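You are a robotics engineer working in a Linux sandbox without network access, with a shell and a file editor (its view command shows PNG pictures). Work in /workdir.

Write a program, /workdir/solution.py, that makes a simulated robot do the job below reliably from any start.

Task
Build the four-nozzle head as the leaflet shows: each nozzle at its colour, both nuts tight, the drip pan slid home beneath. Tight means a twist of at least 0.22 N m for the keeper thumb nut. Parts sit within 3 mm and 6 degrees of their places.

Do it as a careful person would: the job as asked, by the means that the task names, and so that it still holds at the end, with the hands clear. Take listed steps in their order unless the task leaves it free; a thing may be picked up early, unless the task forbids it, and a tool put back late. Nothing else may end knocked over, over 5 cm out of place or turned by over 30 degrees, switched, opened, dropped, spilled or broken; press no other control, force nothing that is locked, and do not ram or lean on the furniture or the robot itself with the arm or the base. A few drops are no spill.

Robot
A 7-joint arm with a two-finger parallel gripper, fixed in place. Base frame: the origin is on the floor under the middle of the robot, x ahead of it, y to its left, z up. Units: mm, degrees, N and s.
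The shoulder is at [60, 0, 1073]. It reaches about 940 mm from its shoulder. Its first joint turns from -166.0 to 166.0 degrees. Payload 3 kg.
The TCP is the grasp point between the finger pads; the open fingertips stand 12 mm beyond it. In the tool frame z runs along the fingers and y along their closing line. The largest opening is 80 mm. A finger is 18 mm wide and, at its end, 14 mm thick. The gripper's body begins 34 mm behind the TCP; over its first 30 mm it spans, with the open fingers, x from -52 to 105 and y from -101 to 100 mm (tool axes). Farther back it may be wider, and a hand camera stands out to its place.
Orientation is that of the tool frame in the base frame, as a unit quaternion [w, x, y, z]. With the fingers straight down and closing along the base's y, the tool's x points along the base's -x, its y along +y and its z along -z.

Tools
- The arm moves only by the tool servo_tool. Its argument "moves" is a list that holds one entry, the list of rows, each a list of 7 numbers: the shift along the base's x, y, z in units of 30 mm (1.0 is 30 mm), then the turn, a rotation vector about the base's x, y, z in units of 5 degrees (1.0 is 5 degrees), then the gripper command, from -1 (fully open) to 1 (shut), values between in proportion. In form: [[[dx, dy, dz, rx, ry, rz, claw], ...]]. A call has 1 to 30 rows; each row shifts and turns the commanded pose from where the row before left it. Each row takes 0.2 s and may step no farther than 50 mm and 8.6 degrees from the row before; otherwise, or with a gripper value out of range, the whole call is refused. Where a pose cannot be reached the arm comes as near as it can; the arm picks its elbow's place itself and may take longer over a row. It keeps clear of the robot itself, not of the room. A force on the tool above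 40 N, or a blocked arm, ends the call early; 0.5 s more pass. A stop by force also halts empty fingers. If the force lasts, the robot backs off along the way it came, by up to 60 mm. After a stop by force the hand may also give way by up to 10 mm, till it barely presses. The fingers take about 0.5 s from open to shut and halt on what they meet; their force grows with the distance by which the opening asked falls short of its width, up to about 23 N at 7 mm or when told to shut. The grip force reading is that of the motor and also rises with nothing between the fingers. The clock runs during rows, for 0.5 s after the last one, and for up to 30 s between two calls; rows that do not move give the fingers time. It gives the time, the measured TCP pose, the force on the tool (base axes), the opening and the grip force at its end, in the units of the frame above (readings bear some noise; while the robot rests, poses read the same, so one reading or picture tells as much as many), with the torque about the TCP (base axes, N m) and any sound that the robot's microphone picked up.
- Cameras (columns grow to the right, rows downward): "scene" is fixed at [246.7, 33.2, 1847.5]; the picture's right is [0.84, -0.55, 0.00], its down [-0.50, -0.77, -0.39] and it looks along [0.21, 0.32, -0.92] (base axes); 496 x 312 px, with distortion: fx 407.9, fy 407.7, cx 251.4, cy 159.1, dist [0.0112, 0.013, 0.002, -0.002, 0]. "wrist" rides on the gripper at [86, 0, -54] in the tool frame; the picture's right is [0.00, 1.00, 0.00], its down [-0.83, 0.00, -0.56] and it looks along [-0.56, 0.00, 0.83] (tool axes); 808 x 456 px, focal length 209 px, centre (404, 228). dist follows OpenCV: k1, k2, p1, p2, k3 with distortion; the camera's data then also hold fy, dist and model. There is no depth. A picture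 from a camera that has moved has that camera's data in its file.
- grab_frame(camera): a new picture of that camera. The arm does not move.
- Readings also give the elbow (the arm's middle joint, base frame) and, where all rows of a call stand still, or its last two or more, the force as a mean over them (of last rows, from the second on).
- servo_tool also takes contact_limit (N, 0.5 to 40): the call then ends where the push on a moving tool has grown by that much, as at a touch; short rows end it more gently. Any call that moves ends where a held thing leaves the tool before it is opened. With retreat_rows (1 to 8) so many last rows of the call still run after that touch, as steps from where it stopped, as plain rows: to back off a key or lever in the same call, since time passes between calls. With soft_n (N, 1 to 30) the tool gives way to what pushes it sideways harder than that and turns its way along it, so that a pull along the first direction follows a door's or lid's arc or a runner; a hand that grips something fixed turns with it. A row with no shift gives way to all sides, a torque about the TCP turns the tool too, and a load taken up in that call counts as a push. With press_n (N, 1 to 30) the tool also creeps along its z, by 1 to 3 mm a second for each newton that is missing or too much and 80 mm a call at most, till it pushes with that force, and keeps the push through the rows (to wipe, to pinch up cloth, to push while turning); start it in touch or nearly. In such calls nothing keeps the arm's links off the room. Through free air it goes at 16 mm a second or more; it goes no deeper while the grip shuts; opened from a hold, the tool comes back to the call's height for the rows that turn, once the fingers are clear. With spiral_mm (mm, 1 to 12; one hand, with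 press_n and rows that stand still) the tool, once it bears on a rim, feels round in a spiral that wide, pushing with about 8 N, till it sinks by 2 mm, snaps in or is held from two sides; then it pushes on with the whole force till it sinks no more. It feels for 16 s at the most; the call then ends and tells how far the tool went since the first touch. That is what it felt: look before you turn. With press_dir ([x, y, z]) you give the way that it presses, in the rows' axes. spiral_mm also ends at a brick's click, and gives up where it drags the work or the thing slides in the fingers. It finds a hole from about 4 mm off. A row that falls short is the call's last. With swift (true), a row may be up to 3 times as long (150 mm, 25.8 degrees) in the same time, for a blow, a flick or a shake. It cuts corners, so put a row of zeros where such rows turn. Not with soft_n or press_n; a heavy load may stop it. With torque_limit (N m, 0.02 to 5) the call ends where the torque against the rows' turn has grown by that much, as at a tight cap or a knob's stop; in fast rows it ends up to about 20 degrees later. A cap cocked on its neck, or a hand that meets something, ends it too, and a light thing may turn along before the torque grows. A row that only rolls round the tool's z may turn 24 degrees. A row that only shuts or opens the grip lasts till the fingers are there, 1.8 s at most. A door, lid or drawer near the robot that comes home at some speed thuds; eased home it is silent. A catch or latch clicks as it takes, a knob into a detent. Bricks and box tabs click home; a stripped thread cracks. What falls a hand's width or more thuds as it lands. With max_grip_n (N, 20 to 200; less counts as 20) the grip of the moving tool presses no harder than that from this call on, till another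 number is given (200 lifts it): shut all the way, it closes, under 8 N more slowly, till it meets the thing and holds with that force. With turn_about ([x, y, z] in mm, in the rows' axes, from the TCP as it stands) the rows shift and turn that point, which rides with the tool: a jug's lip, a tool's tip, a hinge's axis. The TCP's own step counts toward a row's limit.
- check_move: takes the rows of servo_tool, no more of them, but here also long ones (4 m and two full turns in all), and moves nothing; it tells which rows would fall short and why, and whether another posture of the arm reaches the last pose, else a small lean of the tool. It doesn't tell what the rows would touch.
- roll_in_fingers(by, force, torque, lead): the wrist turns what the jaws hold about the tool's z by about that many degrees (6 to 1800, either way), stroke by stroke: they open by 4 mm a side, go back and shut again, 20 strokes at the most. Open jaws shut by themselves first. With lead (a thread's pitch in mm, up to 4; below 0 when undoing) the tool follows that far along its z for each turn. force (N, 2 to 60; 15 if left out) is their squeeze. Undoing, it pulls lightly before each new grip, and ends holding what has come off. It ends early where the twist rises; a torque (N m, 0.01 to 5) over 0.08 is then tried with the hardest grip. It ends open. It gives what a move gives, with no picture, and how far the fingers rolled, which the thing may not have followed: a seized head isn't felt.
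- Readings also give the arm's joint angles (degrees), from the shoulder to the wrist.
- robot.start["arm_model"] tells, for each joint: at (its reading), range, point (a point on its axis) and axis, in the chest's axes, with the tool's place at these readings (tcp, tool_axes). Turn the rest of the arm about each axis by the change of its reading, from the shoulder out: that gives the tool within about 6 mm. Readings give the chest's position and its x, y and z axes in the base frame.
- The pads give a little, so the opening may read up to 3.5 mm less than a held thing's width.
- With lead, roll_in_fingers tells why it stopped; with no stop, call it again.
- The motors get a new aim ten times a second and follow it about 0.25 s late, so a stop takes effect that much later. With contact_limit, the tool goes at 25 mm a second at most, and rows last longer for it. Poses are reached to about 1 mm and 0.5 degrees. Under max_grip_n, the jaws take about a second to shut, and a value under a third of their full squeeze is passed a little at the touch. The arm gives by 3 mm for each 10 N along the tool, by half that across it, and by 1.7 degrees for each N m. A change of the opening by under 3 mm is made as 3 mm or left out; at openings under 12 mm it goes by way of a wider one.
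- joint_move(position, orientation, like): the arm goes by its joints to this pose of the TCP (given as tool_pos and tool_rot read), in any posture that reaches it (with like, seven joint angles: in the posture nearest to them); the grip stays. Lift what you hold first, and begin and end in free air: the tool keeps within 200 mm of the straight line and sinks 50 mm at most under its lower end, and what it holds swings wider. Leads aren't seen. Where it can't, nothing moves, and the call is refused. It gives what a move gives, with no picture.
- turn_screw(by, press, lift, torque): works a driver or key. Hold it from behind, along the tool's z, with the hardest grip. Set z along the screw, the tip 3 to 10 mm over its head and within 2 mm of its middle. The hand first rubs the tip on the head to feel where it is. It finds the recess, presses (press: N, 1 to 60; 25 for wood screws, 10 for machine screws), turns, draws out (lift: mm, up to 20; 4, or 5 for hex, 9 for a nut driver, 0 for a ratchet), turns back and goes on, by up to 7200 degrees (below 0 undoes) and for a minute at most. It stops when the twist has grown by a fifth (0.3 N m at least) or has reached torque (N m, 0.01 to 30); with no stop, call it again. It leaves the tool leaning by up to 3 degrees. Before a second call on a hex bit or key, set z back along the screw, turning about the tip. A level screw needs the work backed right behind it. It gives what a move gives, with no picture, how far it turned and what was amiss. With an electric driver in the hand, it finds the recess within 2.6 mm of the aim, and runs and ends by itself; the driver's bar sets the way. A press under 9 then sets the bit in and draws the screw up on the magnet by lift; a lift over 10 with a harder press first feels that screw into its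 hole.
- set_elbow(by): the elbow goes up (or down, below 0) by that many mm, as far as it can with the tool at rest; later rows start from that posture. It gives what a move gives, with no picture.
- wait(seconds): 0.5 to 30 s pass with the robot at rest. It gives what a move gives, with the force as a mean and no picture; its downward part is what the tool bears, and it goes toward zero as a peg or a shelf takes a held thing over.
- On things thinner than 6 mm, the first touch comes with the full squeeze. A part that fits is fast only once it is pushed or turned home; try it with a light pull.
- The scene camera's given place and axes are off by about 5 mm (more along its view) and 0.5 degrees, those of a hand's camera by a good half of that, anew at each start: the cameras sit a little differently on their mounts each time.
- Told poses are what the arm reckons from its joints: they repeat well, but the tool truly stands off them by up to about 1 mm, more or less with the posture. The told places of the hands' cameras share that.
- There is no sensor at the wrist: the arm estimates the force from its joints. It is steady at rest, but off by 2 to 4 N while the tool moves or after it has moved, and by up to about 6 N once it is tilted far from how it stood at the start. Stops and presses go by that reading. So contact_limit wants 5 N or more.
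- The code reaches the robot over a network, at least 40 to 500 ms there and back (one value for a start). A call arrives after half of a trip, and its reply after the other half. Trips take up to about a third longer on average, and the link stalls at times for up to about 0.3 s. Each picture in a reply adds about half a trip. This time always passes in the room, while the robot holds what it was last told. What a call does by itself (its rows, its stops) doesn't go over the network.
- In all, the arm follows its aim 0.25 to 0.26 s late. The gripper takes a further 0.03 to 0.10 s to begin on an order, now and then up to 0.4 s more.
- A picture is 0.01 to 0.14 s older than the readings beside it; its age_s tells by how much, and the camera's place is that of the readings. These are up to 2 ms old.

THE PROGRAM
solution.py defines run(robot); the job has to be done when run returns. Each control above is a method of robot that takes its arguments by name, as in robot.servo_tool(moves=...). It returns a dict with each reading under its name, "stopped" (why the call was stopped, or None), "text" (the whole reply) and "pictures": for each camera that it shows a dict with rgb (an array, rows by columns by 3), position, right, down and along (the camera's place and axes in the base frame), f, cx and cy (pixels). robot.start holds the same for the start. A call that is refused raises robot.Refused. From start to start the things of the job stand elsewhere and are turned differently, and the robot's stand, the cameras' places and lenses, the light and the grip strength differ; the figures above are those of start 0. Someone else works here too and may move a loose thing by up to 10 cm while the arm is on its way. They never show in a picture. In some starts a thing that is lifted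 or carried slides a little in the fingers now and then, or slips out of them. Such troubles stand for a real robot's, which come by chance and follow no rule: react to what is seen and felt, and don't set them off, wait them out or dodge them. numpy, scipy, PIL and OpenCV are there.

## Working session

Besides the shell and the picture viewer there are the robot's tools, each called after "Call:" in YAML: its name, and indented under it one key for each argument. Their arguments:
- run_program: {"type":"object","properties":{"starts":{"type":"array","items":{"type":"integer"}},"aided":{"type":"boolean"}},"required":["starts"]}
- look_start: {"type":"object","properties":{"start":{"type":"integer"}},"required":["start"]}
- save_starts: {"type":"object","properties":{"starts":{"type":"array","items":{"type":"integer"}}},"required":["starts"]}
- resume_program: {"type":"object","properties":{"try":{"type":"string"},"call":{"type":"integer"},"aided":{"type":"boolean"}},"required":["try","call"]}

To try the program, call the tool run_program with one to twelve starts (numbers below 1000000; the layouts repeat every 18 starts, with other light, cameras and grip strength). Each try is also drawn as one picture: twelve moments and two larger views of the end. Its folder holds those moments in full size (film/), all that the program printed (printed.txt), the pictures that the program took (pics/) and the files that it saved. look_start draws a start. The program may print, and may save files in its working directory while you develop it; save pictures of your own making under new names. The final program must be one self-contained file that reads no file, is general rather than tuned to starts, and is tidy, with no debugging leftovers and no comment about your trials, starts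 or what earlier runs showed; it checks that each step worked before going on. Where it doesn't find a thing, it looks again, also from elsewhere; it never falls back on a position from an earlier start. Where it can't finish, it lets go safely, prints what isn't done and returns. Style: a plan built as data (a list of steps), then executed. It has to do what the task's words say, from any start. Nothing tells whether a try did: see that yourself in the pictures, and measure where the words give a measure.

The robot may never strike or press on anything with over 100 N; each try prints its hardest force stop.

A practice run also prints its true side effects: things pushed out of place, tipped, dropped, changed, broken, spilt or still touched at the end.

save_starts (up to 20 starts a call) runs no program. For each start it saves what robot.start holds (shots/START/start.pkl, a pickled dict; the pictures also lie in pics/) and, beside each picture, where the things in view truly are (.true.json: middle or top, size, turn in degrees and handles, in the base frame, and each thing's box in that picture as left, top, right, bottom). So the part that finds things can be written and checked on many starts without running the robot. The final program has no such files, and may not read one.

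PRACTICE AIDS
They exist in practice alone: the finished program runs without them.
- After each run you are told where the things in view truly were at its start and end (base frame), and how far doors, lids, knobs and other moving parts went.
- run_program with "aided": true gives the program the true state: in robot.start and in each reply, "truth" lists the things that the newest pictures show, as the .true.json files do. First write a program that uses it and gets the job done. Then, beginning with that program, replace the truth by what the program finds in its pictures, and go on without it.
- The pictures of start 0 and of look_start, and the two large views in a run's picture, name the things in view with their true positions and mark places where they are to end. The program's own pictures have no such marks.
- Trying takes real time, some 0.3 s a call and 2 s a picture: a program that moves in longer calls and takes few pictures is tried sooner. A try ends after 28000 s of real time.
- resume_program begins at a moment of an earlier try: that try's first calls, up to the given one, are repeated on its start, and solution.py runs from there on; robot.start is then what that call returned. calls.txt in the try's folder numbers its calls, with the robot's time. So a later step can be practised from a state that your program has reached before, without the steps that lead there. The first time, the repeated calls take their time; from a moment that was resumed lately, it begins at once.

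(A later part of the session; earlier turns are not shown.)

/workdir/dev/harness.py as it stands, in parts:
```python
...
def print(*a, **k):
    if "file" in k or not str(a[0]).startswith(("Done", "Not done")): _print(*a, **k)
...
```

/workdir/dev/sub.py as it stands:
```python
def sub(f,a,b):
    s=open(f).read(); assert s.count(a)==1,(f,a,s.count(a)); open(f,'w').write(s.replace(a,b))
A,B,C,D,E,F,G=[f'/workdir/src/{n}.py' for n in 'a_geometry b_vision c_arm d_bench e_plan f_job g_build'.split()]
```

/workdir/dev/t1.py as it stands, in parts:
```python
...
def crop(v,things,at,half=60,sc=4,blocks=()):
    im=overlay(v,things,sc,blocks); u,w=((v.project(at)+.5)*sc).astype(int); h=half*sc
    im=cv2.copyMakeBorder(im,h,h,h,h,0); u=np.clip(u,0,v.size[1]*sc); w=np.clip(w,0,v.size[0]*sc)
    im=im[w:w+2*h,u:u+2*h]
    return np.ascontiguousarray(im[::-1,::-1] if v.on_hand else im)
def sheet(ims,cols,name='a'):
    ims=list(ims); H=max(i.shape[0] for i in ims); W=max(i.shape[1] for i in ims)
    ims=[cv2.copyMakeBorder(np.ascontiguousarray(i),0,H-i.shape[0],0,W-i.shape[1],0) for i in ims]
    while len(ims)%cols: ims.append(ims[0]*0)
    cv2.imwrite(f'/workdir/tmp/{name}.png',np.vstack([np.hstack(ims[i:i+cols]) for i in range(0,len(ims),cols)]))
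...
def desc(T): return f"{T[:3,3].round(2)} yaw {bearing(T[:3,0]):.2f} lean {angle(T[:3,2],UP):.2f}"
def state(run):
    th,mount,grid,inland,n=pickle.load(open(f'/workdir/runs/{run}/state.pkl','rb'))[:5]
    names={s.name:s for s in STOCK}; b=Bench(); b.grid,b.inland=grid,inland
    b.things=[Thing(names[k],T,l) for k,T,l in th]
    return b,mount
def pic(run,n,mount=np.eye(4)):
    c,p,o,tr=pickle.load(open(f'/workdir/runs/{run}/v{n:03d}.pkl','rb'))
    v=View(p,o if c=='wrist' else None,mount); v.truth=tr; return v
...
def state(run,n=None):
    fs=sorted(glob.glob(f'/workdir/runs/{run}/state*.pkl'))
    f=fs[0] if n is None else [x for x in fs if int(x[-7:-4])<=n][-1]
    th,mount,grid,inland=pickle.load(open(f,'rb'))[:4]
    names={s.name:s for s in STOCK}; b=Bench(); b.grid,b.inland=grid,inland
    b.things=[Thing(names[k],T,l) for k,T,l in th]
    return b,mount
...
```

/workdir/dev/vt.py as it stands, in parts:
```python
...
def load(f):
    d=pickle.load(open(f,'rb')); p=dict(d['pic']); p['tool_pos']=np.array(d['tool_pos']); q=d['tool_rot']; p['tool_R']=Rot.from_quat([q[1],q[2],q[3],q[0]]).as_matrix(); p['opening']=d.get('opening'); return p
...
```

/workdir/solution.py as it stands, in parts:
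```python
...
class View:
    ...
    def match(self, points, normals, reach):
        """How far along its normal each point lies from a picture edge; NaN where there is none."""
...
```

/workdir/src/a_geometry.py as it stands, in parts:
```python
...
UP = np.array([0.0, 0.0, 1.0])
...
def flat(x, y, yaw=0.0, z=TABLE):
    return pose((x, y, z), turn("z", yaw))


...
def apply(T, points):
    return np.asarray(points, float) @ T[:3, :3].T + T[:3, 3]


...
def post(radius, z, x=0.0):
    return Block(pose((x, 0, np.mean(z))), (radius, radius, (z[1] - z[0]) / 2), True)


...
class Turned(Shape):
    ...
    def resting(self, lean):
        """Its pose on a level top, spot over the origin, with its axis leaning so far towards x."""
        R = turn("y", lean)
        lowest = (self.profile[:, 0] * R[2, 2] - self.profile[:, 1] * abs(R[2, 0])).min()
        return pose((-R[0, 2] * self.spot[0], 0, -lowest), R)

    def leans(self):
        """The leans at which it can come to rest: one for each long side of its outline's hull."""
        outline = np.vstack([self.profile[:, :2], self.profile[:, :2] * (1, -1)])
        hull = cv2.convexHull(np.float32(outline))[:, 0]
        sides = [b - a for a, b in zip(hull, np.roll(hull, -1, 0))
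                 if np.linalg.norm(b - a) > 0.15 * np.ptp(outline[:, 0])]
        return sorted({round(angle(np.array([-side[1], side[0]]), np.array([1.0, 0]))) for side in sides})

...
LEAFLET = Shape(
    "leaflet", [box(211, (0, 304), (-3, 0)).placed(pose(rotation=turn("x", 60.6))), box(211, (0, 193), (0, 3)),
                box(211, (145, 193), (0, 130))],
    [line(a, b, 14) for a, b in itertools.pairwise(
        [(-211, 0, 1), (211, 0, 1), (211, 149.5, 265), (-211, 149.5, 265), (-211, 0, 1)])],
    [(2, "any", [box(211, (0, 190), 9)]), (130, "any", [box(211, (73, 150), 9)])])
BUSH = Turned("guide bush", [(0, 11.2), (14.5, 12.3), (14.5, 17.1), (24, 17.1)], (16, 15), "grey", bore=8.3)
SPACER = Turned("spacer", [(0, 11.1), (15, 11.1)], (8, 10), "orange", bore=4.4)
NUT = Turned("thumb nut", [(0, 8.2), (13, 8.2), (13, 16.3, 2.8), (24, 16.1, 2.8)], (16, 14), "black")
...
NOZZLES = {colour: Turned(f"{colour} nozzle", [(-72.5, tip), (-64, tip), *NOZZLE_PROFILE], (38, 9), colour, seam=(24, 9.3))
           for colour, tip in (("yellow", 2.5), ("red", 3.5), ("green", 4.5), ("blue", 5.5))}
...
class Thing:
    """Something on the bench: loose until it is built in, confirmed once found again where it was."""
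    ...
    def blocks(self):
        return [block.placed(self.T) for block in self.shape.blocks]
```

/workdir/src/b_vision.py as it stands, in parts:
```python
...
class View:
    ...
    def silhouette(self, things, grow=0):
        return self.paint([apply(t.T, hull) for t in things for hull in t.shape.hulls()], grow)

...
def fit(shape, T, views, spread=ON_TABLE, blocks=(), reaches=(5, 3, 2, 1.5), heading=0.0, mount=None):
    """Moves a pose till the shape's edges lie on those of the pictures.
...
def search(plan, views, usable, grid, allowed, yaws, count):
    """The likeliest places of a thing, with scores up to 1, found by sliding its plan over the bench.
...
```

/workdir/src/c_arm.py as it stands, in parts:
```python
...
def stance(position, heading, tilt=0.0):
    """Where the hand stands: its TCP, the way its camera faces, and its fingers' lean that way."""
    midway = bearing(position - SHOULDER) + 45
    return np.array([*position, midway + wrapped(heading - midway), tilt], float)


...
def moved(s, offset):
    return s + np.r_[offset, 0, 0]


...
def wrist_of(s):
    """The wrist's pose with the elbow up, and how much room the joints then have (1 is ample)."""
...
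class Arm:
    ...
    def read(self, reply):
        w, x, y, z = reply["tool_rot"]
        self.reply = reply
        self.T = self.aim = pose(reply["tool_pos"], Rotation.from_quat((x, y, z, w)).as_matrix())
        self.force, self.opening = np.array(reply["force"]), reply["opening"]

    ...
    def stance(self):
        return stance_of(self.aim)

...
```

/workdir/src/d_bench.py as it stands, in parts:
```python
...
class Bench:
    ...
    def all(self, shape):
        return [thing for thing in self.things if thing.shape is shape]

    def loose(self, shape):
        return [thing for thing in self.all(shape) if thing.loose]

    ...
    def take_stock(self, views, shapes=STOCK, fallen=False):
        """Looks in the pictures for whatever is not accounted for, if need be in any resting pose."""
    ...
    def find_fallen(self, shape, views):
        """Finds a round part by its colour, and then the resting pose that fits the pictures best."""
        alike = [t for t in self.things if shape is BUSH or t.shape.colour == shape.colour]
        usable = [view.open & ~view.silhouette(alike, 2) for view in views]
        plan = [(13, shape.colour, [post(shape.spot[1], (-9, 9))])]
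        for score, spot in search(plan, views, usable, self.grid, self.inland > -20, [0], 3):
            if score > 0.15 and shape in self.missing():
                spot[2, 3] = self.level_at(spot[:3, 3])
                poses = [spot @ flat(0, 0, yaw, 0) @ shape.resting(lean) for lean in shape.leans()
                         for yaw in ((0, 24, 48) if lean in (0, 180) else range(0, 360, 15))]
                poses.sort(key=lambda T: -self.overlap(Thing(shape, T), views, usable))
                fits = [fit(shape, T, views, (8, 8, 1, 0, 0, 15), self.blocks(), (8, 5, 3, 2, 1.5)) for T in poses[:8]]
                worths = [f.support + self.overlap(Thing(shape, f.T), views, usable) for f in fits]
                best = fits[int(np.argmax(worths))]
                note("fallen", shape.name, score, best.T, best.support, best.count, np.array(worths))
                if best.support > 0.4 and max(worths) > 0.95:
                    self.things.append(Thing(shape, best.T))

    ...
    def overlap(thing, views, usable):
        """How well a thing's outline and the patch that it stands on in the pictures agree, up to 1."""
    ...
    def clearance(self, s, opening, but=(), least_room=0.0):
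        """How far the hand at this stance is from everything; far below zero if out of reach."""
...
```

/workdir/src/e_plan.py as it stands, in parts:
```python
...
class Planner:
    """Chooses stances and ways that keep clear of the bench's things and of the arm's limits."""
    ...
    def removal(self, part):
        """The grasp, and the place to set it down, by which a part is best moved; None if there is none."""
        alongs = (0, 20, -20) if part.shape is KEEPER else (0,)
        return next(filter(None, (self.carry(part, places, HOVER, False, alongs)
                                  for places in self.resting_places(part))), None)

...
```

```bash
cd /workdir; cat dev/t1.py; cat dev/sim.py; cat dev/simall.sh
```

```text
import pickle,json,time,glob,os
MODS=sorted(glob.glob('/workdir/src/*.py'))
exec(''.join(open(m).read() for m in MODS))
np.set_printoptions(suppress=True,precision=2,linewidth=170)
PAL=dict(mat=(60,110,60),grey=(200,200,200),black=(120,0,120),orange=(0,128,255),red=(0,0,255),yellow=(0,255,255),green=(0,255,0),blue=(255,0,0))
def classes(v):
    im=np.zeros(v.size+(3,),np.uint8)
    for k,c in PAL.items(): im[v.colours[k]]=c
    im[~v.open]//=3
    return im
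def overlay(v,things,sc=1,blocks=()):
    im=cv2.resize(np.clip(v.image[:,:,::-1]*1.3,0,255).astype(np.uint8),None,fx=sc,fy=sc,interpolation=cv2.INTER_CUBIC)
    for t in things:
        X,n=v.edges_of(t.shape,t.T,blocks)
        for u,w in (v.project(X)+.5)*sc-.5: cv2.circle(im,(int(round(u)),int(round(w))),1 if sc>2.5 else 0,(0,0,255),-1)
    return im
def crop(v,things,at,half=60,sc=4,blocks=()):
    im=overlay(v,things,sc,blocks); u,w=((v.project(at)+.5)*sc).astype(int); h=half*sc
    im=cv2.copyMakeBorder(im,h,h,h,h,0); u=np.clip(u,0,v.size[1]*sc); w=np.clip(w,0,v.size[0]*sc)
    im=im[w:w+2*h,u:u+2*h]
    return np.ascontiguousarray(im[::-1,::-1] if v.on_hand else im)
def sheet(ims,cols,name='a'):
    ims=list(ims); H=max(i.shape[0] for i in ims); W=max(i.shape[1] for i in ims)
    ims=[cv2.copyMakeBorder(np.ascontiguousarray(i),0,H-i.shape[0],0,W-i.shape[1],0) for i in ims]
    while len(ims)%cols: ims.append(ims[0]*0)
    cv2.imwrite(f'/workdir/tmp/{name}.png',np.vstack([np.hstack(ims[i:i+cols]) for i in range(0,len(ims),cols)]))
def truth(i):
    d={}
    for f in sorted(glob.glob(f'/workdir/shots/{i%18}/pics/*.true.json')):
        j=json.load(open(f))
        for t in (j if isinstance(j,list) else j['things']): d[(t['name'],tuple(t['centre']))]=t
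    return list(d.values())
def ov(i):
    return [View(p,o if c=='wrist' else None) for c,p,o in pickle.load(open(f'/workdir/runs/010_start{i}/ov.pkl','rb'))]
def desc(T): return f"{T[:3,3].round(2)} yaw {bearing(T[:3,0]):.2f} lean {angle(T[:3,2],UP):.2f}"
def state(run):
    th,mount,grid,inland,n=pickle.load(open(f'/workdir/runs/{run}/state.pkl','rb'))[:5]
    names={s.name:s for s in STOCK}; b=Bench(); b.grid,b.inland=grid,inland
    b.things=[Thing(names[k],T,l) for k,T,l in th]
    return b,mount
def pic(run,n,mount=np.eye(4)):
    c,p,o,tr=pickle.load(open(f'/workdir/runs/{run}/v{n:03d}.pkl','rb'))
    v=View(p,o if c=='wrist' else None,mount); v.truth=tr; return v
def note(*a): pass
def state(run,n=None):
    fs=sorted(glob.glob(f'/workdir/runs/{run}/state*.pkl'))
    f=fs[0] if n is None else [x for x in fs if int(x[-7:-4])<=n][-1]
    th,mount,grid,inland=pickle.load(open(f,'rb'))[:4]
    names={s.name:s for s in STOCK}; b=Bench(); b.grid,b.inland=grid,inland
    b.things=[Thing(names[k],T,l) for k,T,l in th]
    return b,mount
def marked(v,shape,T,blocks=(),half=60,sc=4,at=None):
    """overlay with matched edge points green, unmatched red"""
    im=cv2.resize(np.clip(v.image[:,:,::-1]*1.3,0,255).astype(np.uint8),None,fx=sc,fy=sc,interpolation=cv2.INTER_CUBIC)
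    X,n=v.edges_of(shape,T,blocks); e=v.match(X,n,1.5)
    for (u,w),x in zip((v.project(X)+.5)*sc-.5,e): cv2.circle(im,(int(round(u)),int(round(w))),1,(0,255,0) if abs(x)<0.7 else (0,0,255),-1)
    u,w=((v.project(apply(T,shape.middle) if at is None else at)+.5)*sc).astype(int); h=half*sc
    im=cv2.copyMakeBorder(im,h,h,h,h,0); u=np.clip(u,0,v.size[1]*sc); w=np.clip(w,0,v.size[0]*sc)
    return np.ascontiguousarray(im[w:w+2*h,u:u+2*h][::-1,::-1])
# offline planner test: perfect sensing, kinematics only
import sys,time,glob,pickle,types
exec(open('/workdir/dev/t1.py').read())
LOG=[]
def note(*a): LOG.append(' '.join(desc(x) if isinstance(x,np.ndarray) and x.shape==(4,4) else str(x) for x in a))
def checkpoint(*a): pass
OBS=[]
for d in sorted(glob.glob('/workdir/runs/02[01]_*')):
    b,m=state(d.split('/')[-1]); iF=inverse(b.all(FRAME)[0].T)
    OBS.append([(t.shape,iF@t.T) for t in b.things])
def layout(seed):
    rng=np.random.default_rng(abs(seed))
    if seed<0: return state(sorted(glob.glob('/workdir/runs/02[01]_*'))[-seed-1].split('/')[-1])[0],rng
    while True:
        az=rng.uniform(-40,60); F=flat(*around(rng.uniform(445,670),az,0)[:2],az-90+rng.uniform(-15,10))
        b=Bench(); b.things=[Thing(FRAME,F,False)]
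        b.grid=grid_about(F[:3,3],780); l=apply(inverse(F),b.grid); front=rng.uniform(235,290)
        b.inland=np.minimum(np.minimum(600-abs(l[...,0]),l[...,1]+front),560-l[...,1]).astype(np.float32)
        def put(shape,pool,jit,yaw,gap,rmax):
            for _ in range(60):
                c=[T for o in OBS for s,T in o if s in pool]; T=c[rng.integers(len(c))]
                T=F@flat(*(T[:2,3]+rng.uniform(-jit,jit,2)),bearing(T[:3,0])+rng.uniform(-yaw,yaw),0)
                T[2,3]=TABLE
                if b.gap(shape,T)>gap and b.from_edge(apply(T,shape.skin)).min()>5 and 275<apart(apply(T,shape.middle),SHOULDER)<rmax-(70 if rmax<900 and abs((inverse(F)@T)[0,3])<230 else 0) and (shape is LEAFLET or b.gap(shape,T,b.others(*b.all(LEAFLET)))>29):
                    b.things.append(Thing(shape,T,shape is not LEAFLET)); return True
        if not (put(LEAFLET,[LEAFLET],15,5,29,2000) and put(CADDY,[CADDY],35,12,15,825) and put(PAN,[PAN],35,10,12,860) and put(KEEPER,[KEEPER],35,10,22,880)): continue
        C=b.all(CADDY)[0].T
        for n,x in zip(NOZZLES.values(),rng.permutation(SLOTS)): b.things.append(Thing(n,C@pose((x,0,CADDY_TOP))))
        if all(put(s,[BUSH,SPACER,NUT],35,180,18,875) for s in [BUSH]*4+[SPACER]*2+[NUT]*2): return b,rng
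class Fake:
    Refused=KeyError
    def __init__(s): s.T=tool(stance(np.array([126,373,1100.]),0)); s.o=80.; s.rows=0; s.start=s.reply(); s.H=None
    def reply(s,stopped=None):
        x,y,z,w=Rotation.from_matrix(s.T[:3,:3]).as_quat(); st=stance_of(s.T)
        return {'tool_rot':[w,x,y,z],'tool_pos':s.T[:3,3],'force':[0,0,0],'opening':s.o,'stopped':stopped,'text':'','joint angles':[0]*6+[bearing(st[:3]-SHOULDER)-st[3]]}
    def servo_tool(s,moves,**k):
        for r in moves[0]:
            s.T=pose(s.T[:3,3]+30*np.array(r[:3]),Rotation.from_rotvec(5*np.array(r[3:6]),degrees=True).as_matrix()@s.T[:3,:3]); s.rows+=1
            s.o=max((1-r[6])*40,s.width)
        return s.reply()
    width=0
    def roll_in_fingers(s,**k): s.T=shifted(s.T,-8*UP); s.o=51; s.width=0; return s.reply('torque asked for')
def fit(shape,T,*a,**k): return Fit(T,1.0,100)
class Sim(Builder):
    def __init__(s,b,rng,nudge):
        super().__init__(Fake()); s.bench=b; s.planner=Planner(b); s.rng=rng; s.nudge=nudge; s.shifts=0; s.picks=0
        s.arm.look=lambda: types.SimpleNamespace(tool=s.arm.T)
        s.arm.advance=lambda t,way: (s.arm.move(t),0.0)[1]
        b.strike_off=lambda *a: False
    def restock(s):
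        for t in s.bench.lost:
            if isinstance(t.shape,Turned):
                lean=min(t.shape.leans(),key=lambda l:abs(l-angle(t.T[:3,2],UP))); spot=apply(t.T,(0,0,t.shape.spot[0]))
                if t.T[2,3]<TABLE+40: t.T=flat(*spot[:2],bearing(t.T[:3,2]))@t.shape.resting(lean)
            s.bench.things.append(t)
        s.bench.lost=[]
    def pick(s,part,grasp):
        if s.rng.random()<s.nudge and part.shape is not CADDY and part.T[2,3]<TABLE+30:
            for _ in range(30):
                T=shifted(part.T,s.rng.uniform(30,100)*towards(s.rng.uniform(0,360)))
                if s.bench.gap(part.shape,T,[part])>12 and s.bench.from_edge(apply(T,part.shape.skin)).min()>10 and apart(T[:3,3],SHOULDER)<880:
                    part.T=T; raise Trouble('nudged')
        s.picks+=1
        s.arm.robot.width=0
        grip=lambda o: Arm.grip(s.arm,o)
        def g(o): s.arm.robot.width=GRIPS[part.shape].width; grip(o)
        s.arm.grip=g; super().pick(part,grasp)
        def h(o): s.arm.robot.width=0; grip(o)
        s.arm.grip=h
    def check_hold(s,view): s.part.T=view.tool@s.in_hand; return 0
    def look_at(s,step): return []
def one(seed,nudge=0.0,verbose=False):
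    b,rng=layout(seed); H=Sim(b,rng,nudge); LOG.clear(); t0=time.process_time()
    holes=dict(zip(NOZZLES,HOLES)); reach={t.shape:apart(t.middle,SHOULDER) for t in b.things}
    steps=make_plan(holes,sorted(holes,key=lambda c:reach[NOZZLES[c]])); out='ok'
    global print; keep=print; print=lambda *a:None
    try:
        for step in steps: note('STEP',step.title); H.persist(H.carry_out,step)
        H.stand_clear()
    except Trouble as t: out=f'FAIL {step.title}: {t}'
    print=keep
    tr=[l for l in LOG if l.startswith('TROUBLE') and 'nudged' not in l]
    print(seed,out,'picks',H.picks,'troubles',len(tr),tr[:1] if out=='ok' else '','cpu %.0f'%(time.process_time()-t0),flush=True)
    if verbose: print('\n'.join(l for l in LOG if not l.startswith(('refit','gripped','near','short','seated'))))
    return H
def plan_view(H,name='a'):
    b=H.bench; iF=inverse(H.frame.T); im=np.full((760,1300,3),255,np.uint8)
    for t in b.things+b.lost:
        for h in t.shape.hulls(): cv2.polylines(im,[cv2.convexHull(np.int32(apply(iF@t.T,h)[:,:2]*(1,-1)+(650,420)))],True,(0,0,0) if t.loose else (255,0,0))
    for r in (300,850): cv2.circle(im,tuple(np.int32(apply(iF,SHOULDER)[:2]*(1,-1)+(650,420)).tolist()),r,(0,200,0))
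    cv2.imwrite(f'/workdir/tmp/{name}.png',im)
if __name__=='__main__':
    a,z=int(sys.argv[1]),int(sys.argv[2])
    for seed in range(a,z): H=one(seed,float(sys.argv[3]),z-a==1)
    if z-a==1: plan_view(H)
# simall.sh from count nudge
cd /workdir; h=$(($2/2)); export OMP_NUM_THREADS=1 OPENBLAS_NUM_THREADS=1
timeout 560 python dev/sim.py $1 $(($1+h)) $3 > tmp/s0.txt 2>&1 &
timeout 560 python dev/sim.py $(($1+h)) $(($1+$2)) $3 > tmp/s1.txt 2>&1; wait
cat tmp/s0.txt tmp/s1.txt | grep -v "ok picks [0-9]* troubles 0" | cut -c1-170; echo clean: $(cat tmp/s0.txt tmp/s1.txt | grep -c "ok picks [0-9]* troubles 0"); cat tmp/s0.txt tmp/s1.txt | awk '{if($NF>m)m=$NF; t+=$NF} END{print "cpu max",m,"mean",t/NR}'
```

```bash
cd /workdir; sed -n 233,275p runs/022_start10/log.txt | cut -c1-240; cat > tmp/e30.py <<'EOF'
exec(open('/workdir/dev/t1.py').read())
run='022_start10'
b,m=state(run,100)
ims=[]
for n in (111,113,115,119,121,123):
    v=pic(run,n,m)
    tr=[t for t in (v.truth or []) if 'bush' in t['name'] and t['centre'][0]>800]
    print(n,[(t['centre'],t.get('size'),t.get('turn'),{k:t[k] for k in t if k not in('name','centre','size','turn','box')}) for t in tr])
    ims.append(crop(v,[],np.array([944,152,752.]),half=45,sc=4))
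sheet(ims,3)
EOF
python tmp/e30.py
```

```text
STEP seat guide bush 4
  checkpoint 100 cpu 23.01
carry guide bush True 20.59 [831.58 288.6  769.39  20.51  15.  ] 44.95
  #101 16r  t 142.80 [831.2, 288.3, 810.2] F [0.7, -0.1, 0.5] o 63.80 0.00 j [ 22  58 -27  44  11]
  #102 picture wrist
refit guide bush [834.24 289.71 739.78] yaw 1.48 lean 0.00 0.89 74 by [ 0.3   0.22 -0.19]
  #103 3r  t 144.10 [831.2, 289.0, 776.8] F [1.3, 0.9, 1.0] o 49.90 0.00 j [ 21  55 -27  42  11]
  #104 1r  t 144.90 [831.8, 288.5, 769.2] F [0.1, 0.4, 1.7] o 49.90 0.00 j [ 21  54 -27  42  11]
  #105 picture wrist
refit guide bush [834.64 289.95 739.38] yaw 1.48 lean 0.00 0.81 153 by [ 0.4   0.24 -0.4 ]
  #106 1r  t 146.20 [831.6, 288.4, 768.8] F [0.3, 0.3, 1.2] o 33.00 32.00 j [ 21  54 -27  42  11]
gripped 33.00 [ 4.58  0.   29.51] [-0.01 -0.39 -0.27]
  #107 2r  t 147.20 [831.6, 288.5, 804.4] F [1.6, 0.2, 1.8] o 33.00 32.40 j [ 21  58 -27  44  11]
  #108 16r  t 149.10 [809.6, 299.2, 943.9] F [0.0, -0.5, 2.6] o 0.00 22.40 j [ 26  69 -26  50  12] heard: thud stopped in row 5: the held thing left the tool; the commanded pose is now the measured one
TROUBLE the part slipped out of the fingers
  #109 1r  t 149.80 [809.6, 299.3, 944.1] F [0.1, 0.0, 3.0] o 0.00 21.80 j [ 27  69 -26  50  12]
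  #110 13r  t 153.00 [710.6, 289.8, 930.4] F [0.3, 0.3, 2.1] o 80.00 0.00 j [18 83 -4 60 78]
  #111 picture wrist
  #112 14r  t 156.50 [704.3, 248.2, 930.1] F [-1.5, -0.5, -0.2] o 80.00 0.10 j [ 29  82 -22  70  -4]
  #113 picture wrist
  #114 14r  t 160.10 [746.5, 242.6, 930.7] F [0.8, -0.6, 2.1] o 80.00 0.10 j [ 40  81 -40  64 -86]
  #115 picture wrist
fallen guide bush 0.89 [923.73 159.5  750.32] yaw -21.07 lean 68.00 0.49 166 [0.85 0.89 0.83 0.87 0.95 0.91 0.9  0.92]
carry guide bush True -inf None None
carry guide bush False -inf None None
carry guide bush False -inf None None
carry guide bush False -inf None None
TROUBLE the guide bush lies where the fingers can't take it
  #116 1r  t 162.80 [746.5, 242.5, 930.7] F [0.8, -0.5, 2.2] o 80.00 0.10 j [ 40  81 -40  64 -86]
  #117 1r  t 163.60 [746.5, 242.5, 930.7] F [0.9, -0.6, 2.1] o 80.00 0.10 j [ 40  81 -40  64 -86]
  #118 28r  t 169.80 [757.0, 153.9, 930.4] F [0.1, -0.5, 1.8] o 80.00 0.10 j [16 83 -3 61 77]
  #119 picture wrist
  #120 14r  t 173.30 [742.6, 114.1, 929.9] F [1.2, -0.3, -1.2] o 80.00 0.10 j [ 27  82 -21  70  -4]
  #121 picture wrist
  #122 14r  t 176.80 [781.8, 99.5, 930.0] F [0.7, -0.7, 0.9] o 80.00 0.00 j [ 38  81 -39  64 -86]
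  #123 picture wrist
fallen guide bush 0.91 [951.84 143.69 749.65] yaw 150.68 lean 68.00 0.45 218 [1.03 1.07 1.04 1.   1.02 1.09 0.81 1.11]
carry guide bush True -inf None None
carry guide bush False -inf None None
carry guide bush False -inf None None
carry guide bush False -inf None None
TROUBLE the guide bush lies where the fingers can't take it
  #124 1r  t 179.60 [781.8, 99.7, 930.0] F [0.6, -0.7, 0.8] o 80.00 0.00 j [ 38  81 -39  64 -86]
111 [([944.0, 152.0, 752.0], [34.0, 34.0, 24.0], None, {'yaw': 134.0, 'tilt': 180, 'foot_top_z': [740.0, 764.0]})]
113 [([944.0, 152.0, 752.0], [34.0, 34.0, 24.0], None, {'yaw': 134.0, 'tilt': 180, 'foot_top_z': [740.0, 764.0]})]
115 [([944.0, 152.0, 752.0], [34.0, 34.0, 24.0], None, {'yaw': 134.0, 'tilt': 180, 'foot_top_z': [740.0, 764.0]})]
119 [([944.0, 152.0, 752.0], [34.0, 34.0, 24.0], None, {'yaw': 134.0, 'tilt': 180, 'foot_top_z': [740.0, 764.0]})]
121 [([944.0, 152.0, 752.0], [34.0, 34.0, 24.0], None, {'yaw': 134.0, 'tilt': 180, 'foot_top_z': [740.0, 764.0]})]
123 [([944.0, 152.0, 752.0], [34.0, 34.0, 24.0], None, {'yaw': 134.0, 'tilt': 180, 'foot_top_z': [740.0, 764.0]})]
```

View /workdir/tmp/a.png

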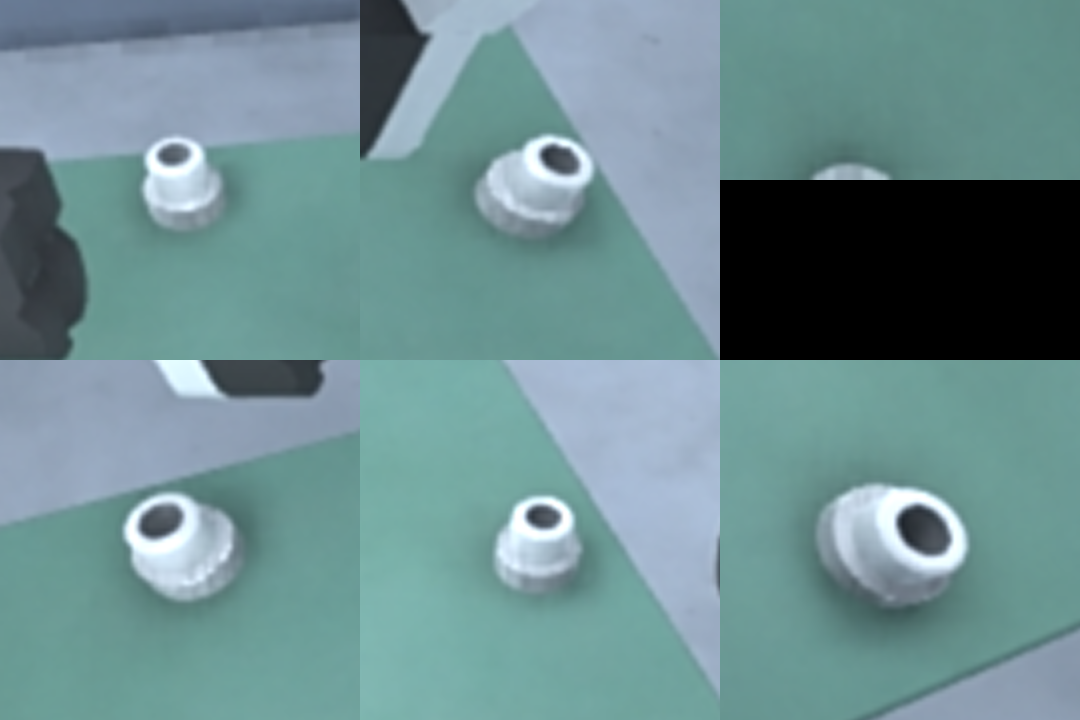

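```bash
cd /workdir; cat > tmp/e31.py <<'EOF'
exec(open('/workdir/dev/t1.py').read())
run='022_start10'
b,m=state(run,100)
b.things=[t for t in b.things if not (t.shape is BUSH and t.loose)]
shape=BUSH
print(shape.leans(), SPACER.leans(), NUT.leans(), NOZZLES['red'].leans())
for ns in ((111,113,115),(119,121,123)):
    views=[pic(run,n,m) for n in ns]
    alike=b.things
    usable=[view.open & ~view.silhouette(alike,2) for view in views]
    plan=[(13,shape.colour,[post(shape.spot[1],(-9,9))])]
    for score,spot in search(plan,views,usable,b.grid,b.inland>-20,[0],1):
        print(score,spot[:3,3])
        for lean in shape.leans():
            poses=[spot@flat(0,0,yaw,0)@shape.resting(lean) for yaw in ((0,24,48) if lean in (0,180) else range(0,360,15))]
            poses.sort(key=lambda T:-b.overlap(Thing(shape,T),views,usable))
            for T in poses[:3]:
                f=fit(shape,T,views,(8,8,1,0,0,15),b.blocks(),(8,5,3,2,1.5))
                print(lean,round(b.overlap(Thing(shape,T),views,usable),2),desc(f.T),round(f.support,2),round(b.overlap(Thing(shape,f.T),views,usable),2))
EOF
python tmp/e31.py
```

```text
[0, 68, 90, 180] [0, 90, 180] [0, 58, 91, 180] [82, 96]
0.8854410648345947 [937.21 156.88 740.  ]
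0 0.44 [938.53 155.67 739.9 ] yaw 47.78 lean 0.00 0.47 0.46
0 0.44 [938.45 155.35 739.83] yaw 23.61 lean 0.00 0.51 0.46
0 0.44 [938.39 155.73 739.95] yaw -0.29 lean 0.00 0.49 0.46
68 0.46 [922.92 152.79 750.26] yaw 15.48 lean 68.00 0.39 0.46
68 0.45 [922.73 158.11 750.33] yaw -4.39 lean 68.00 0.37 0.45
68 0.45 [949.79 156.96 750.4 ] yaw -166.72 lean 68.00 0.4 0.47
90 0.45 [948.22 146.99 756.96] yaw 136.08 lean 90.00 0.46 0.43
90 0.44 [949.18 148.59 756.95] yaw 147.36 lean 90.00 0.46 0.44
90 0.44 [941.42 142.79 757.  ] yaw 115.10 lean 90.00 0.37 0.46
180 0.39 [943.79 151.67 763.85] yaw -156.20 lean 180.00 0.89 0.53
180 0.38 [943.8  151.68 763.86] yaw 179.80 lean 180.00 0.89 0.53
180 0.38 [943.78 151.69 763.85] yaw -132.21 lean 180.00 0.88 0.53
0.914903461933136 [937.21 148.88 740.  ]
0 0.62 [944.42 151.71 740.19] yaw 23.93 lean 0.00 0.32 0.49
0 0.62 [944.41 151.42 740.14] yaw -0.12 lean 0.00 0.33 0.49
0 0.62 [944.47 151.45 740.12] yaw 47.99 lean 0.00 0.33 0.49
68 0.65 [932.77 164.86 750.08] yaw -72.43 lean 68.00 0.38 0.65
68 0.65 [940.59 163.58 750.4 ] yaw -96.22 lean 68.00 0.42 0.65
68 0.64 [943.23 164.11 750.19] yaw -106.92 lean 68.00 0.38 0.66
90 0.61 [948.35 163.06 757.04] yaw -130.00 lean 90.00 0.29 0.59
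90 0.6 [949.99 161.55 757.1 ] yaw -144.62 lean 90.00 0.32 0.59
90 0.6 [945.65 163.13 756.91] yaw -122.18 lean 90.00 0.31 0.6
180 0.56 [944.04 152.01 763.73] yaw -179.60 lean 180.00 0.87 0.77
180 0.56 [944.06 152.03 763.72] yaw -155.62 lean 180.00 0.86 0.77
180 0.56 [944.07 152.02 763.69] yaw -131.63 lean 180.00 0.83 0.77
```

```bash
cd /workdir; cat > tmp/p1.py <<'EOF'
exec(open('dev/sub.py').read())
sub(D,'''                poses = [spot @ flat(0, 0, yaw, 0) @ shape.resting(lean) for lean in shape.leans()
                         for yaw in ((0, 24, 48) if lean in (0, 180) else range(0, 360, 15))]
                poses.sort(key=lambda T: -self.overlap(Thing(shape, T), views, usable))
                fits = [fit(shape, T, views, (8, 8, 1, 0, 0, 15), self.blocks(), (8, 5, 3, 2, 1.5)) for T in poses[:8]]
''','''                fits = []
                for lean in shape.leans():
                    poses = [spot @ flat(0, 0, yaw, 0) @ shape.resting(lean)
                             for yaw in ((0, 24, 48) if lean in (0, 180) else range(0, 360, 15))]
                    poses.sort(key=lambda T: -self.overlap(Thing(shape, T), views, usable))
                    fits += [fit(shape, T, views, (8, 8, 1, 0, 0, 15), self.blocks(), (8, 5, 3, 2, 1.5))
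                             for T in poses[:6]]
''')
EOF
python tmp/p1.py; cat > tmp/e32.py <<'EOF'
exec(open('/workdir/dev/t1.py').read())
def note(*a): print(*[desc(x) if isinstance(x,np.ndarray) and x.shape==(4,4) else x for x in a])
run='022_start10'
b,m=state(run,100)
b.things=[t for t in b.things if not (t.shape is BUSH and t.loose)]
views=[pic(run,n,m) for n in (111,113,115)]
t0=time.time(); b.take_stock(views,fallen=True); print(time.time()-t0)
p=b.loose(BUSH)[0]
P=Planner(b)
print(P.removal(p))
for tilt in (0,15,22,28,34,40,45,50,55):
    s=stance(np.array([944,152,750.]),10,tilt); print(tilt,wrist_of(s)[1],wrist_of(moved(s,42*UP))[1], b.clearance(s,50,[p],-9))
EOF
python tmp/e32.py
```

```text
fallen guide bush 0.8854410648345947 [943.8  151.68 763.86] yaw 179.80 lean 180.00 0.8896103896103896 154 [0.93 0.97 0.94 0.85 0.83 0.87 0.95 0.91 0.92 0.89 0.9  0.83 0.71 0.74 0.8  1.42 1.42 1.4 ]
2.349088430404663
carry guide bush False -inf None None
carry guide bush False -inf None None
carry guide bush False -inf None None
carry guide bush False -inf None None
None
0 -4.209883626791366 -4.014007009495799 -2.0
15 -2.4115737767643712 -2.1388224557081457 -3.9204813213915486
22 -1.7540923247799993 -1.4344788357532707 -4.497665595544618
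28 -1.302590515085567 -0.9381194692317376 -4.820615179380184
34 -0.9649721956218036 -0.5521977204899622 -6.671153299966591
40 -0.7489315641245412 -0.28545486323146635 -17.43068546774066
45 -0.6655259044581271 -0.1588246827866078 -26.172298626348947
50 -0.6715233074697653 -0.12149486266034273 -34.63861875097973
55 -0.7668209063454515 -0.17409601116195972 -42.76521203338052
```

```bash
cd /workdir; cat > tmp/e33.py <<'EOF'
exec(open('/workdir/dev/t1.py').read())
best=[]
for run in ('022_start0','022_start4','022_start7','022_start9','022_start14'):
    b,m=state(run)
    L=b.all(LEAFLET)[0].T
    for f in sorted(glob.glob(f'/workdir/runs/{run}/v*.pkl'))[1:]:
        c,p,o,tr=pickle.load(open(f,'rb'))
        if c!='wrist': continue
        R=np.array([p['right'],p['down'],p['along']]).T; eye=np.array(p['position'])
        X=apply(L,[(-211,149.5,265),(211,149.5,265),(211,0,1),(-211,0,1)])
        l=(X-eye)@R
        if l[:,2].min()<20: continue
        uv=np.array([p['cx'],p['cy']])+p['f']*l[:,:2]/l[:,2:]
        if (uv>0).all() and (uv<(808,456)).all():
            best.append((np.linalg.norm(uv-np.roll(uv,1,0),axis=1).min(),f,uv,p['rgb']))
best.sort(key=lambda e:-e[0])
ims=[]
for a,f,uv,rgb in best[:2]:
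    print(a,f)
    H=cv2.getPerspectiveTransform(np.float32(uv),np.float32([(0,0),(700,0),(700,504),(0,504)]))
    ims.append(cv2.warpPerspective(np.asarray(rgb)[:,:,::-1],H,(700,504),flags=cv2.INTER_CUBIC))
sheet(ims,2)
EOF
python tmp/e33.py; ls tmp | head -80; ls pics | head
```

```text
219.65099306776779 /workdir/runs/022_start0/v183.pkl
194.2932569319423 /workdir/runs/022_start9/v177.pkl
P0.pkl
a.png
b.png
bp.py
e30.py
e31.py
e32.py
e33.py
k1000.png
k2000.png
m0.png
m1.png
mont.py
p1.py
q.py
s0.txt
s1.txt
show.py
tr.py
```

View /workdir/tmp/a.png

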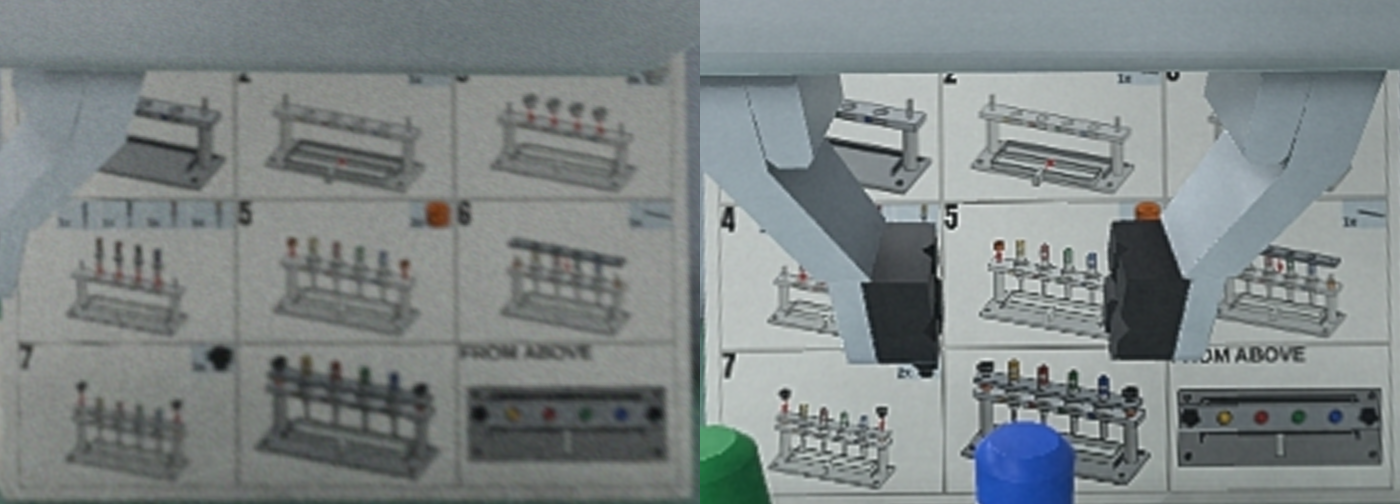

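```bash
cd /workdir; cat > dev/final.py <<'EOF'
# builds the final program from src: drops the development notes
import glob,re,sys
text=''.join(open(m).read() for m in sorted(glob.glob('/workdir/src/*.py')))
lines=[l for l in text.split('\n') if not re.match(r'\s*(for t in bench.things: )?note\(',l)]
open(sys.argv[1] if len(sys.argv)>1 else '/workdir/solution.py','w').write('\n'.join(lines).rstrip()+'\n')
EOF
python dev/final.py tmp/final.py; python -m pyflakes tmp/final.py; python -m pycodestyle --max-line-length=115 tmp/final.py 2>&1 | head -50; wc -l tmp/final.py; awk 'length>115{print FILENAME":"FNR": "length": "$0}' tmp/final.py; grep -n "note(\|checkpoint" tmp/final.py
```

```text
python3.13: No module named pycodestyle
1580 tmp/final.py
tmp/final.py:287: 117: NOZZLE_PROFILE = [(-47, 6.25), (0, 6.25), (0, 14), (4.7, 14), (4.7, 8.8), (24, 8.8), (24, 9.3), (53, 9.3), (56, 6.5)]
tmp/final.py:288: 123: NOZZLES = {colour: Turned(f"{colour} nozzle", [(-72.5, tip), (-64, tip), *NOZZLE_PROFILE], (38, 9), colour, seam=(24, 9.3))
tmp/final.py:740: 122:         self.inland = CELL * (cv2.distanceTransform(top, cv2.DIST_L2, 3) - cv2.distanceTransform(1 - top, cv2.DIST_L2, 3))
tmp/final.py:757: 118:                 seen = core[view.shows(core, self.blocks(thing), 3) & (np.linalg.norm(core - view.eye, axis=1) < 380)]
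tmp/final.py:988: 116:                     back = max(0, *((f - tip_room(e)) / np.cos(np.radians(e[4])) for f, e in zip(floors, (s, end))))
tmp/final.py:998: 130:                     total = worth - rank / 8 + self.worth(moved(end, 4 * UP), grip.width + 10, rise, goal[:3, 3] + 5 * UP, [part])
tmp/final.py:1009: 121:         spots = [(*spot[:2], bearing(spot - SHOULDER)) for spot in self.bench.free_spots(part.middle, room, count, part)]
tmp/final.py:1042: 117:                   and all(bench.gap(part.shape, shifted(part.T, share * shift), [part]) > least for share in shares)]
tmp/final.py:1044: 117:             carry = self.carry(part, [(shifted(part.T, shift), None)], HOVER, False, (60, -60, 120, -120, 145, -145))
tmp/final.py:1045: 117:             if carry and all(bench.clearance(moved(carry.grasp, share * shift), 40, [part]) > 1 for share in shares):
tmp/final.py:1060: 118:                 if min(self.bench.gap(part.shape, T, [part]), apply(T, part.shape.skin)[:, 2].min() - TABLE) < margin:
tmp/final.py:1126: 120:         return [stance(around(radius, azimuth + side * 8, OVERVIEW - 10), azimuth + side * 70, -15) for side in (-1, 1)]
tmp/final.py:1147: 116:                 views += self.views_from(stance(around(450, middle + a, OVERVIEW), middle + a, -8) for a in offsets)
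tmp/final.py:1293: 123:             self.arm.move(moved(self.arm.stance, (carry.goal - part.T)[:3, 3] * (1, 1, 0) + UP), step=12, contact_limit=15)
tmp/final.py:1349: 121:                 if abs(s[4]) < 55 and self.planner.worth(s, self.arm.opening + 10, HOVER, goal[:3, 3], [part]) > -np.inf:
tmp/final.py:1383: 122:             if min(self.bench.clearance(moved(s, h * UP), self.arm.opening + 6, [self.part]) for h in (2, 20, rise)) < -1:
tmp/final.py:1423: 118:         return best.T if best.support > SURE and best.count > 15 and apart(best.T[:3, 3], seat[:3, 3]) < 2.5 else None
tmp/final.py:1451: 123:             if thing.shape in GRIPS and thing.shape is not PAN and bench.gap(APRON, self.frame.T, bench.others(thing)) < 3:
tmp/final.py:1481: 122:         standing = [Thing(nozzle, self.frame.T @ pose((x, 0, NOZZLE_SEAT))) for nozzle, x in zip(NOZZLES.values(), HOLES)]
tmp/final.py:1494: 119:                                           key=lambda s: self.planner.worth(s, GRIPS[NUT].width + SLACK, HOVER, point)))
tmp/final.py:1552: 116:         *(Step(f"seat guide bush {i}", Builder.insert, BUSH, pose((x, 0, 96)), 14) for i, x in enumerate(HOLES, 1)),
tmp/final.py:1554: 133:         *(Step(f"put the {colour} nozzle in at its mark", Builder.insert, NOZZLES[colour], pose((holes[colour], 0, NOZZLE_SEAT)), 72)
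tmp/final.py:1559: 124:         *(Step(f"screw thumb nut {i} tight", Builder.screw_on, NUT, pose((x, 0, 135)), 10) for i, x in enumerate(STUDS, 1)),
python3.13: No module named pyflakes
```

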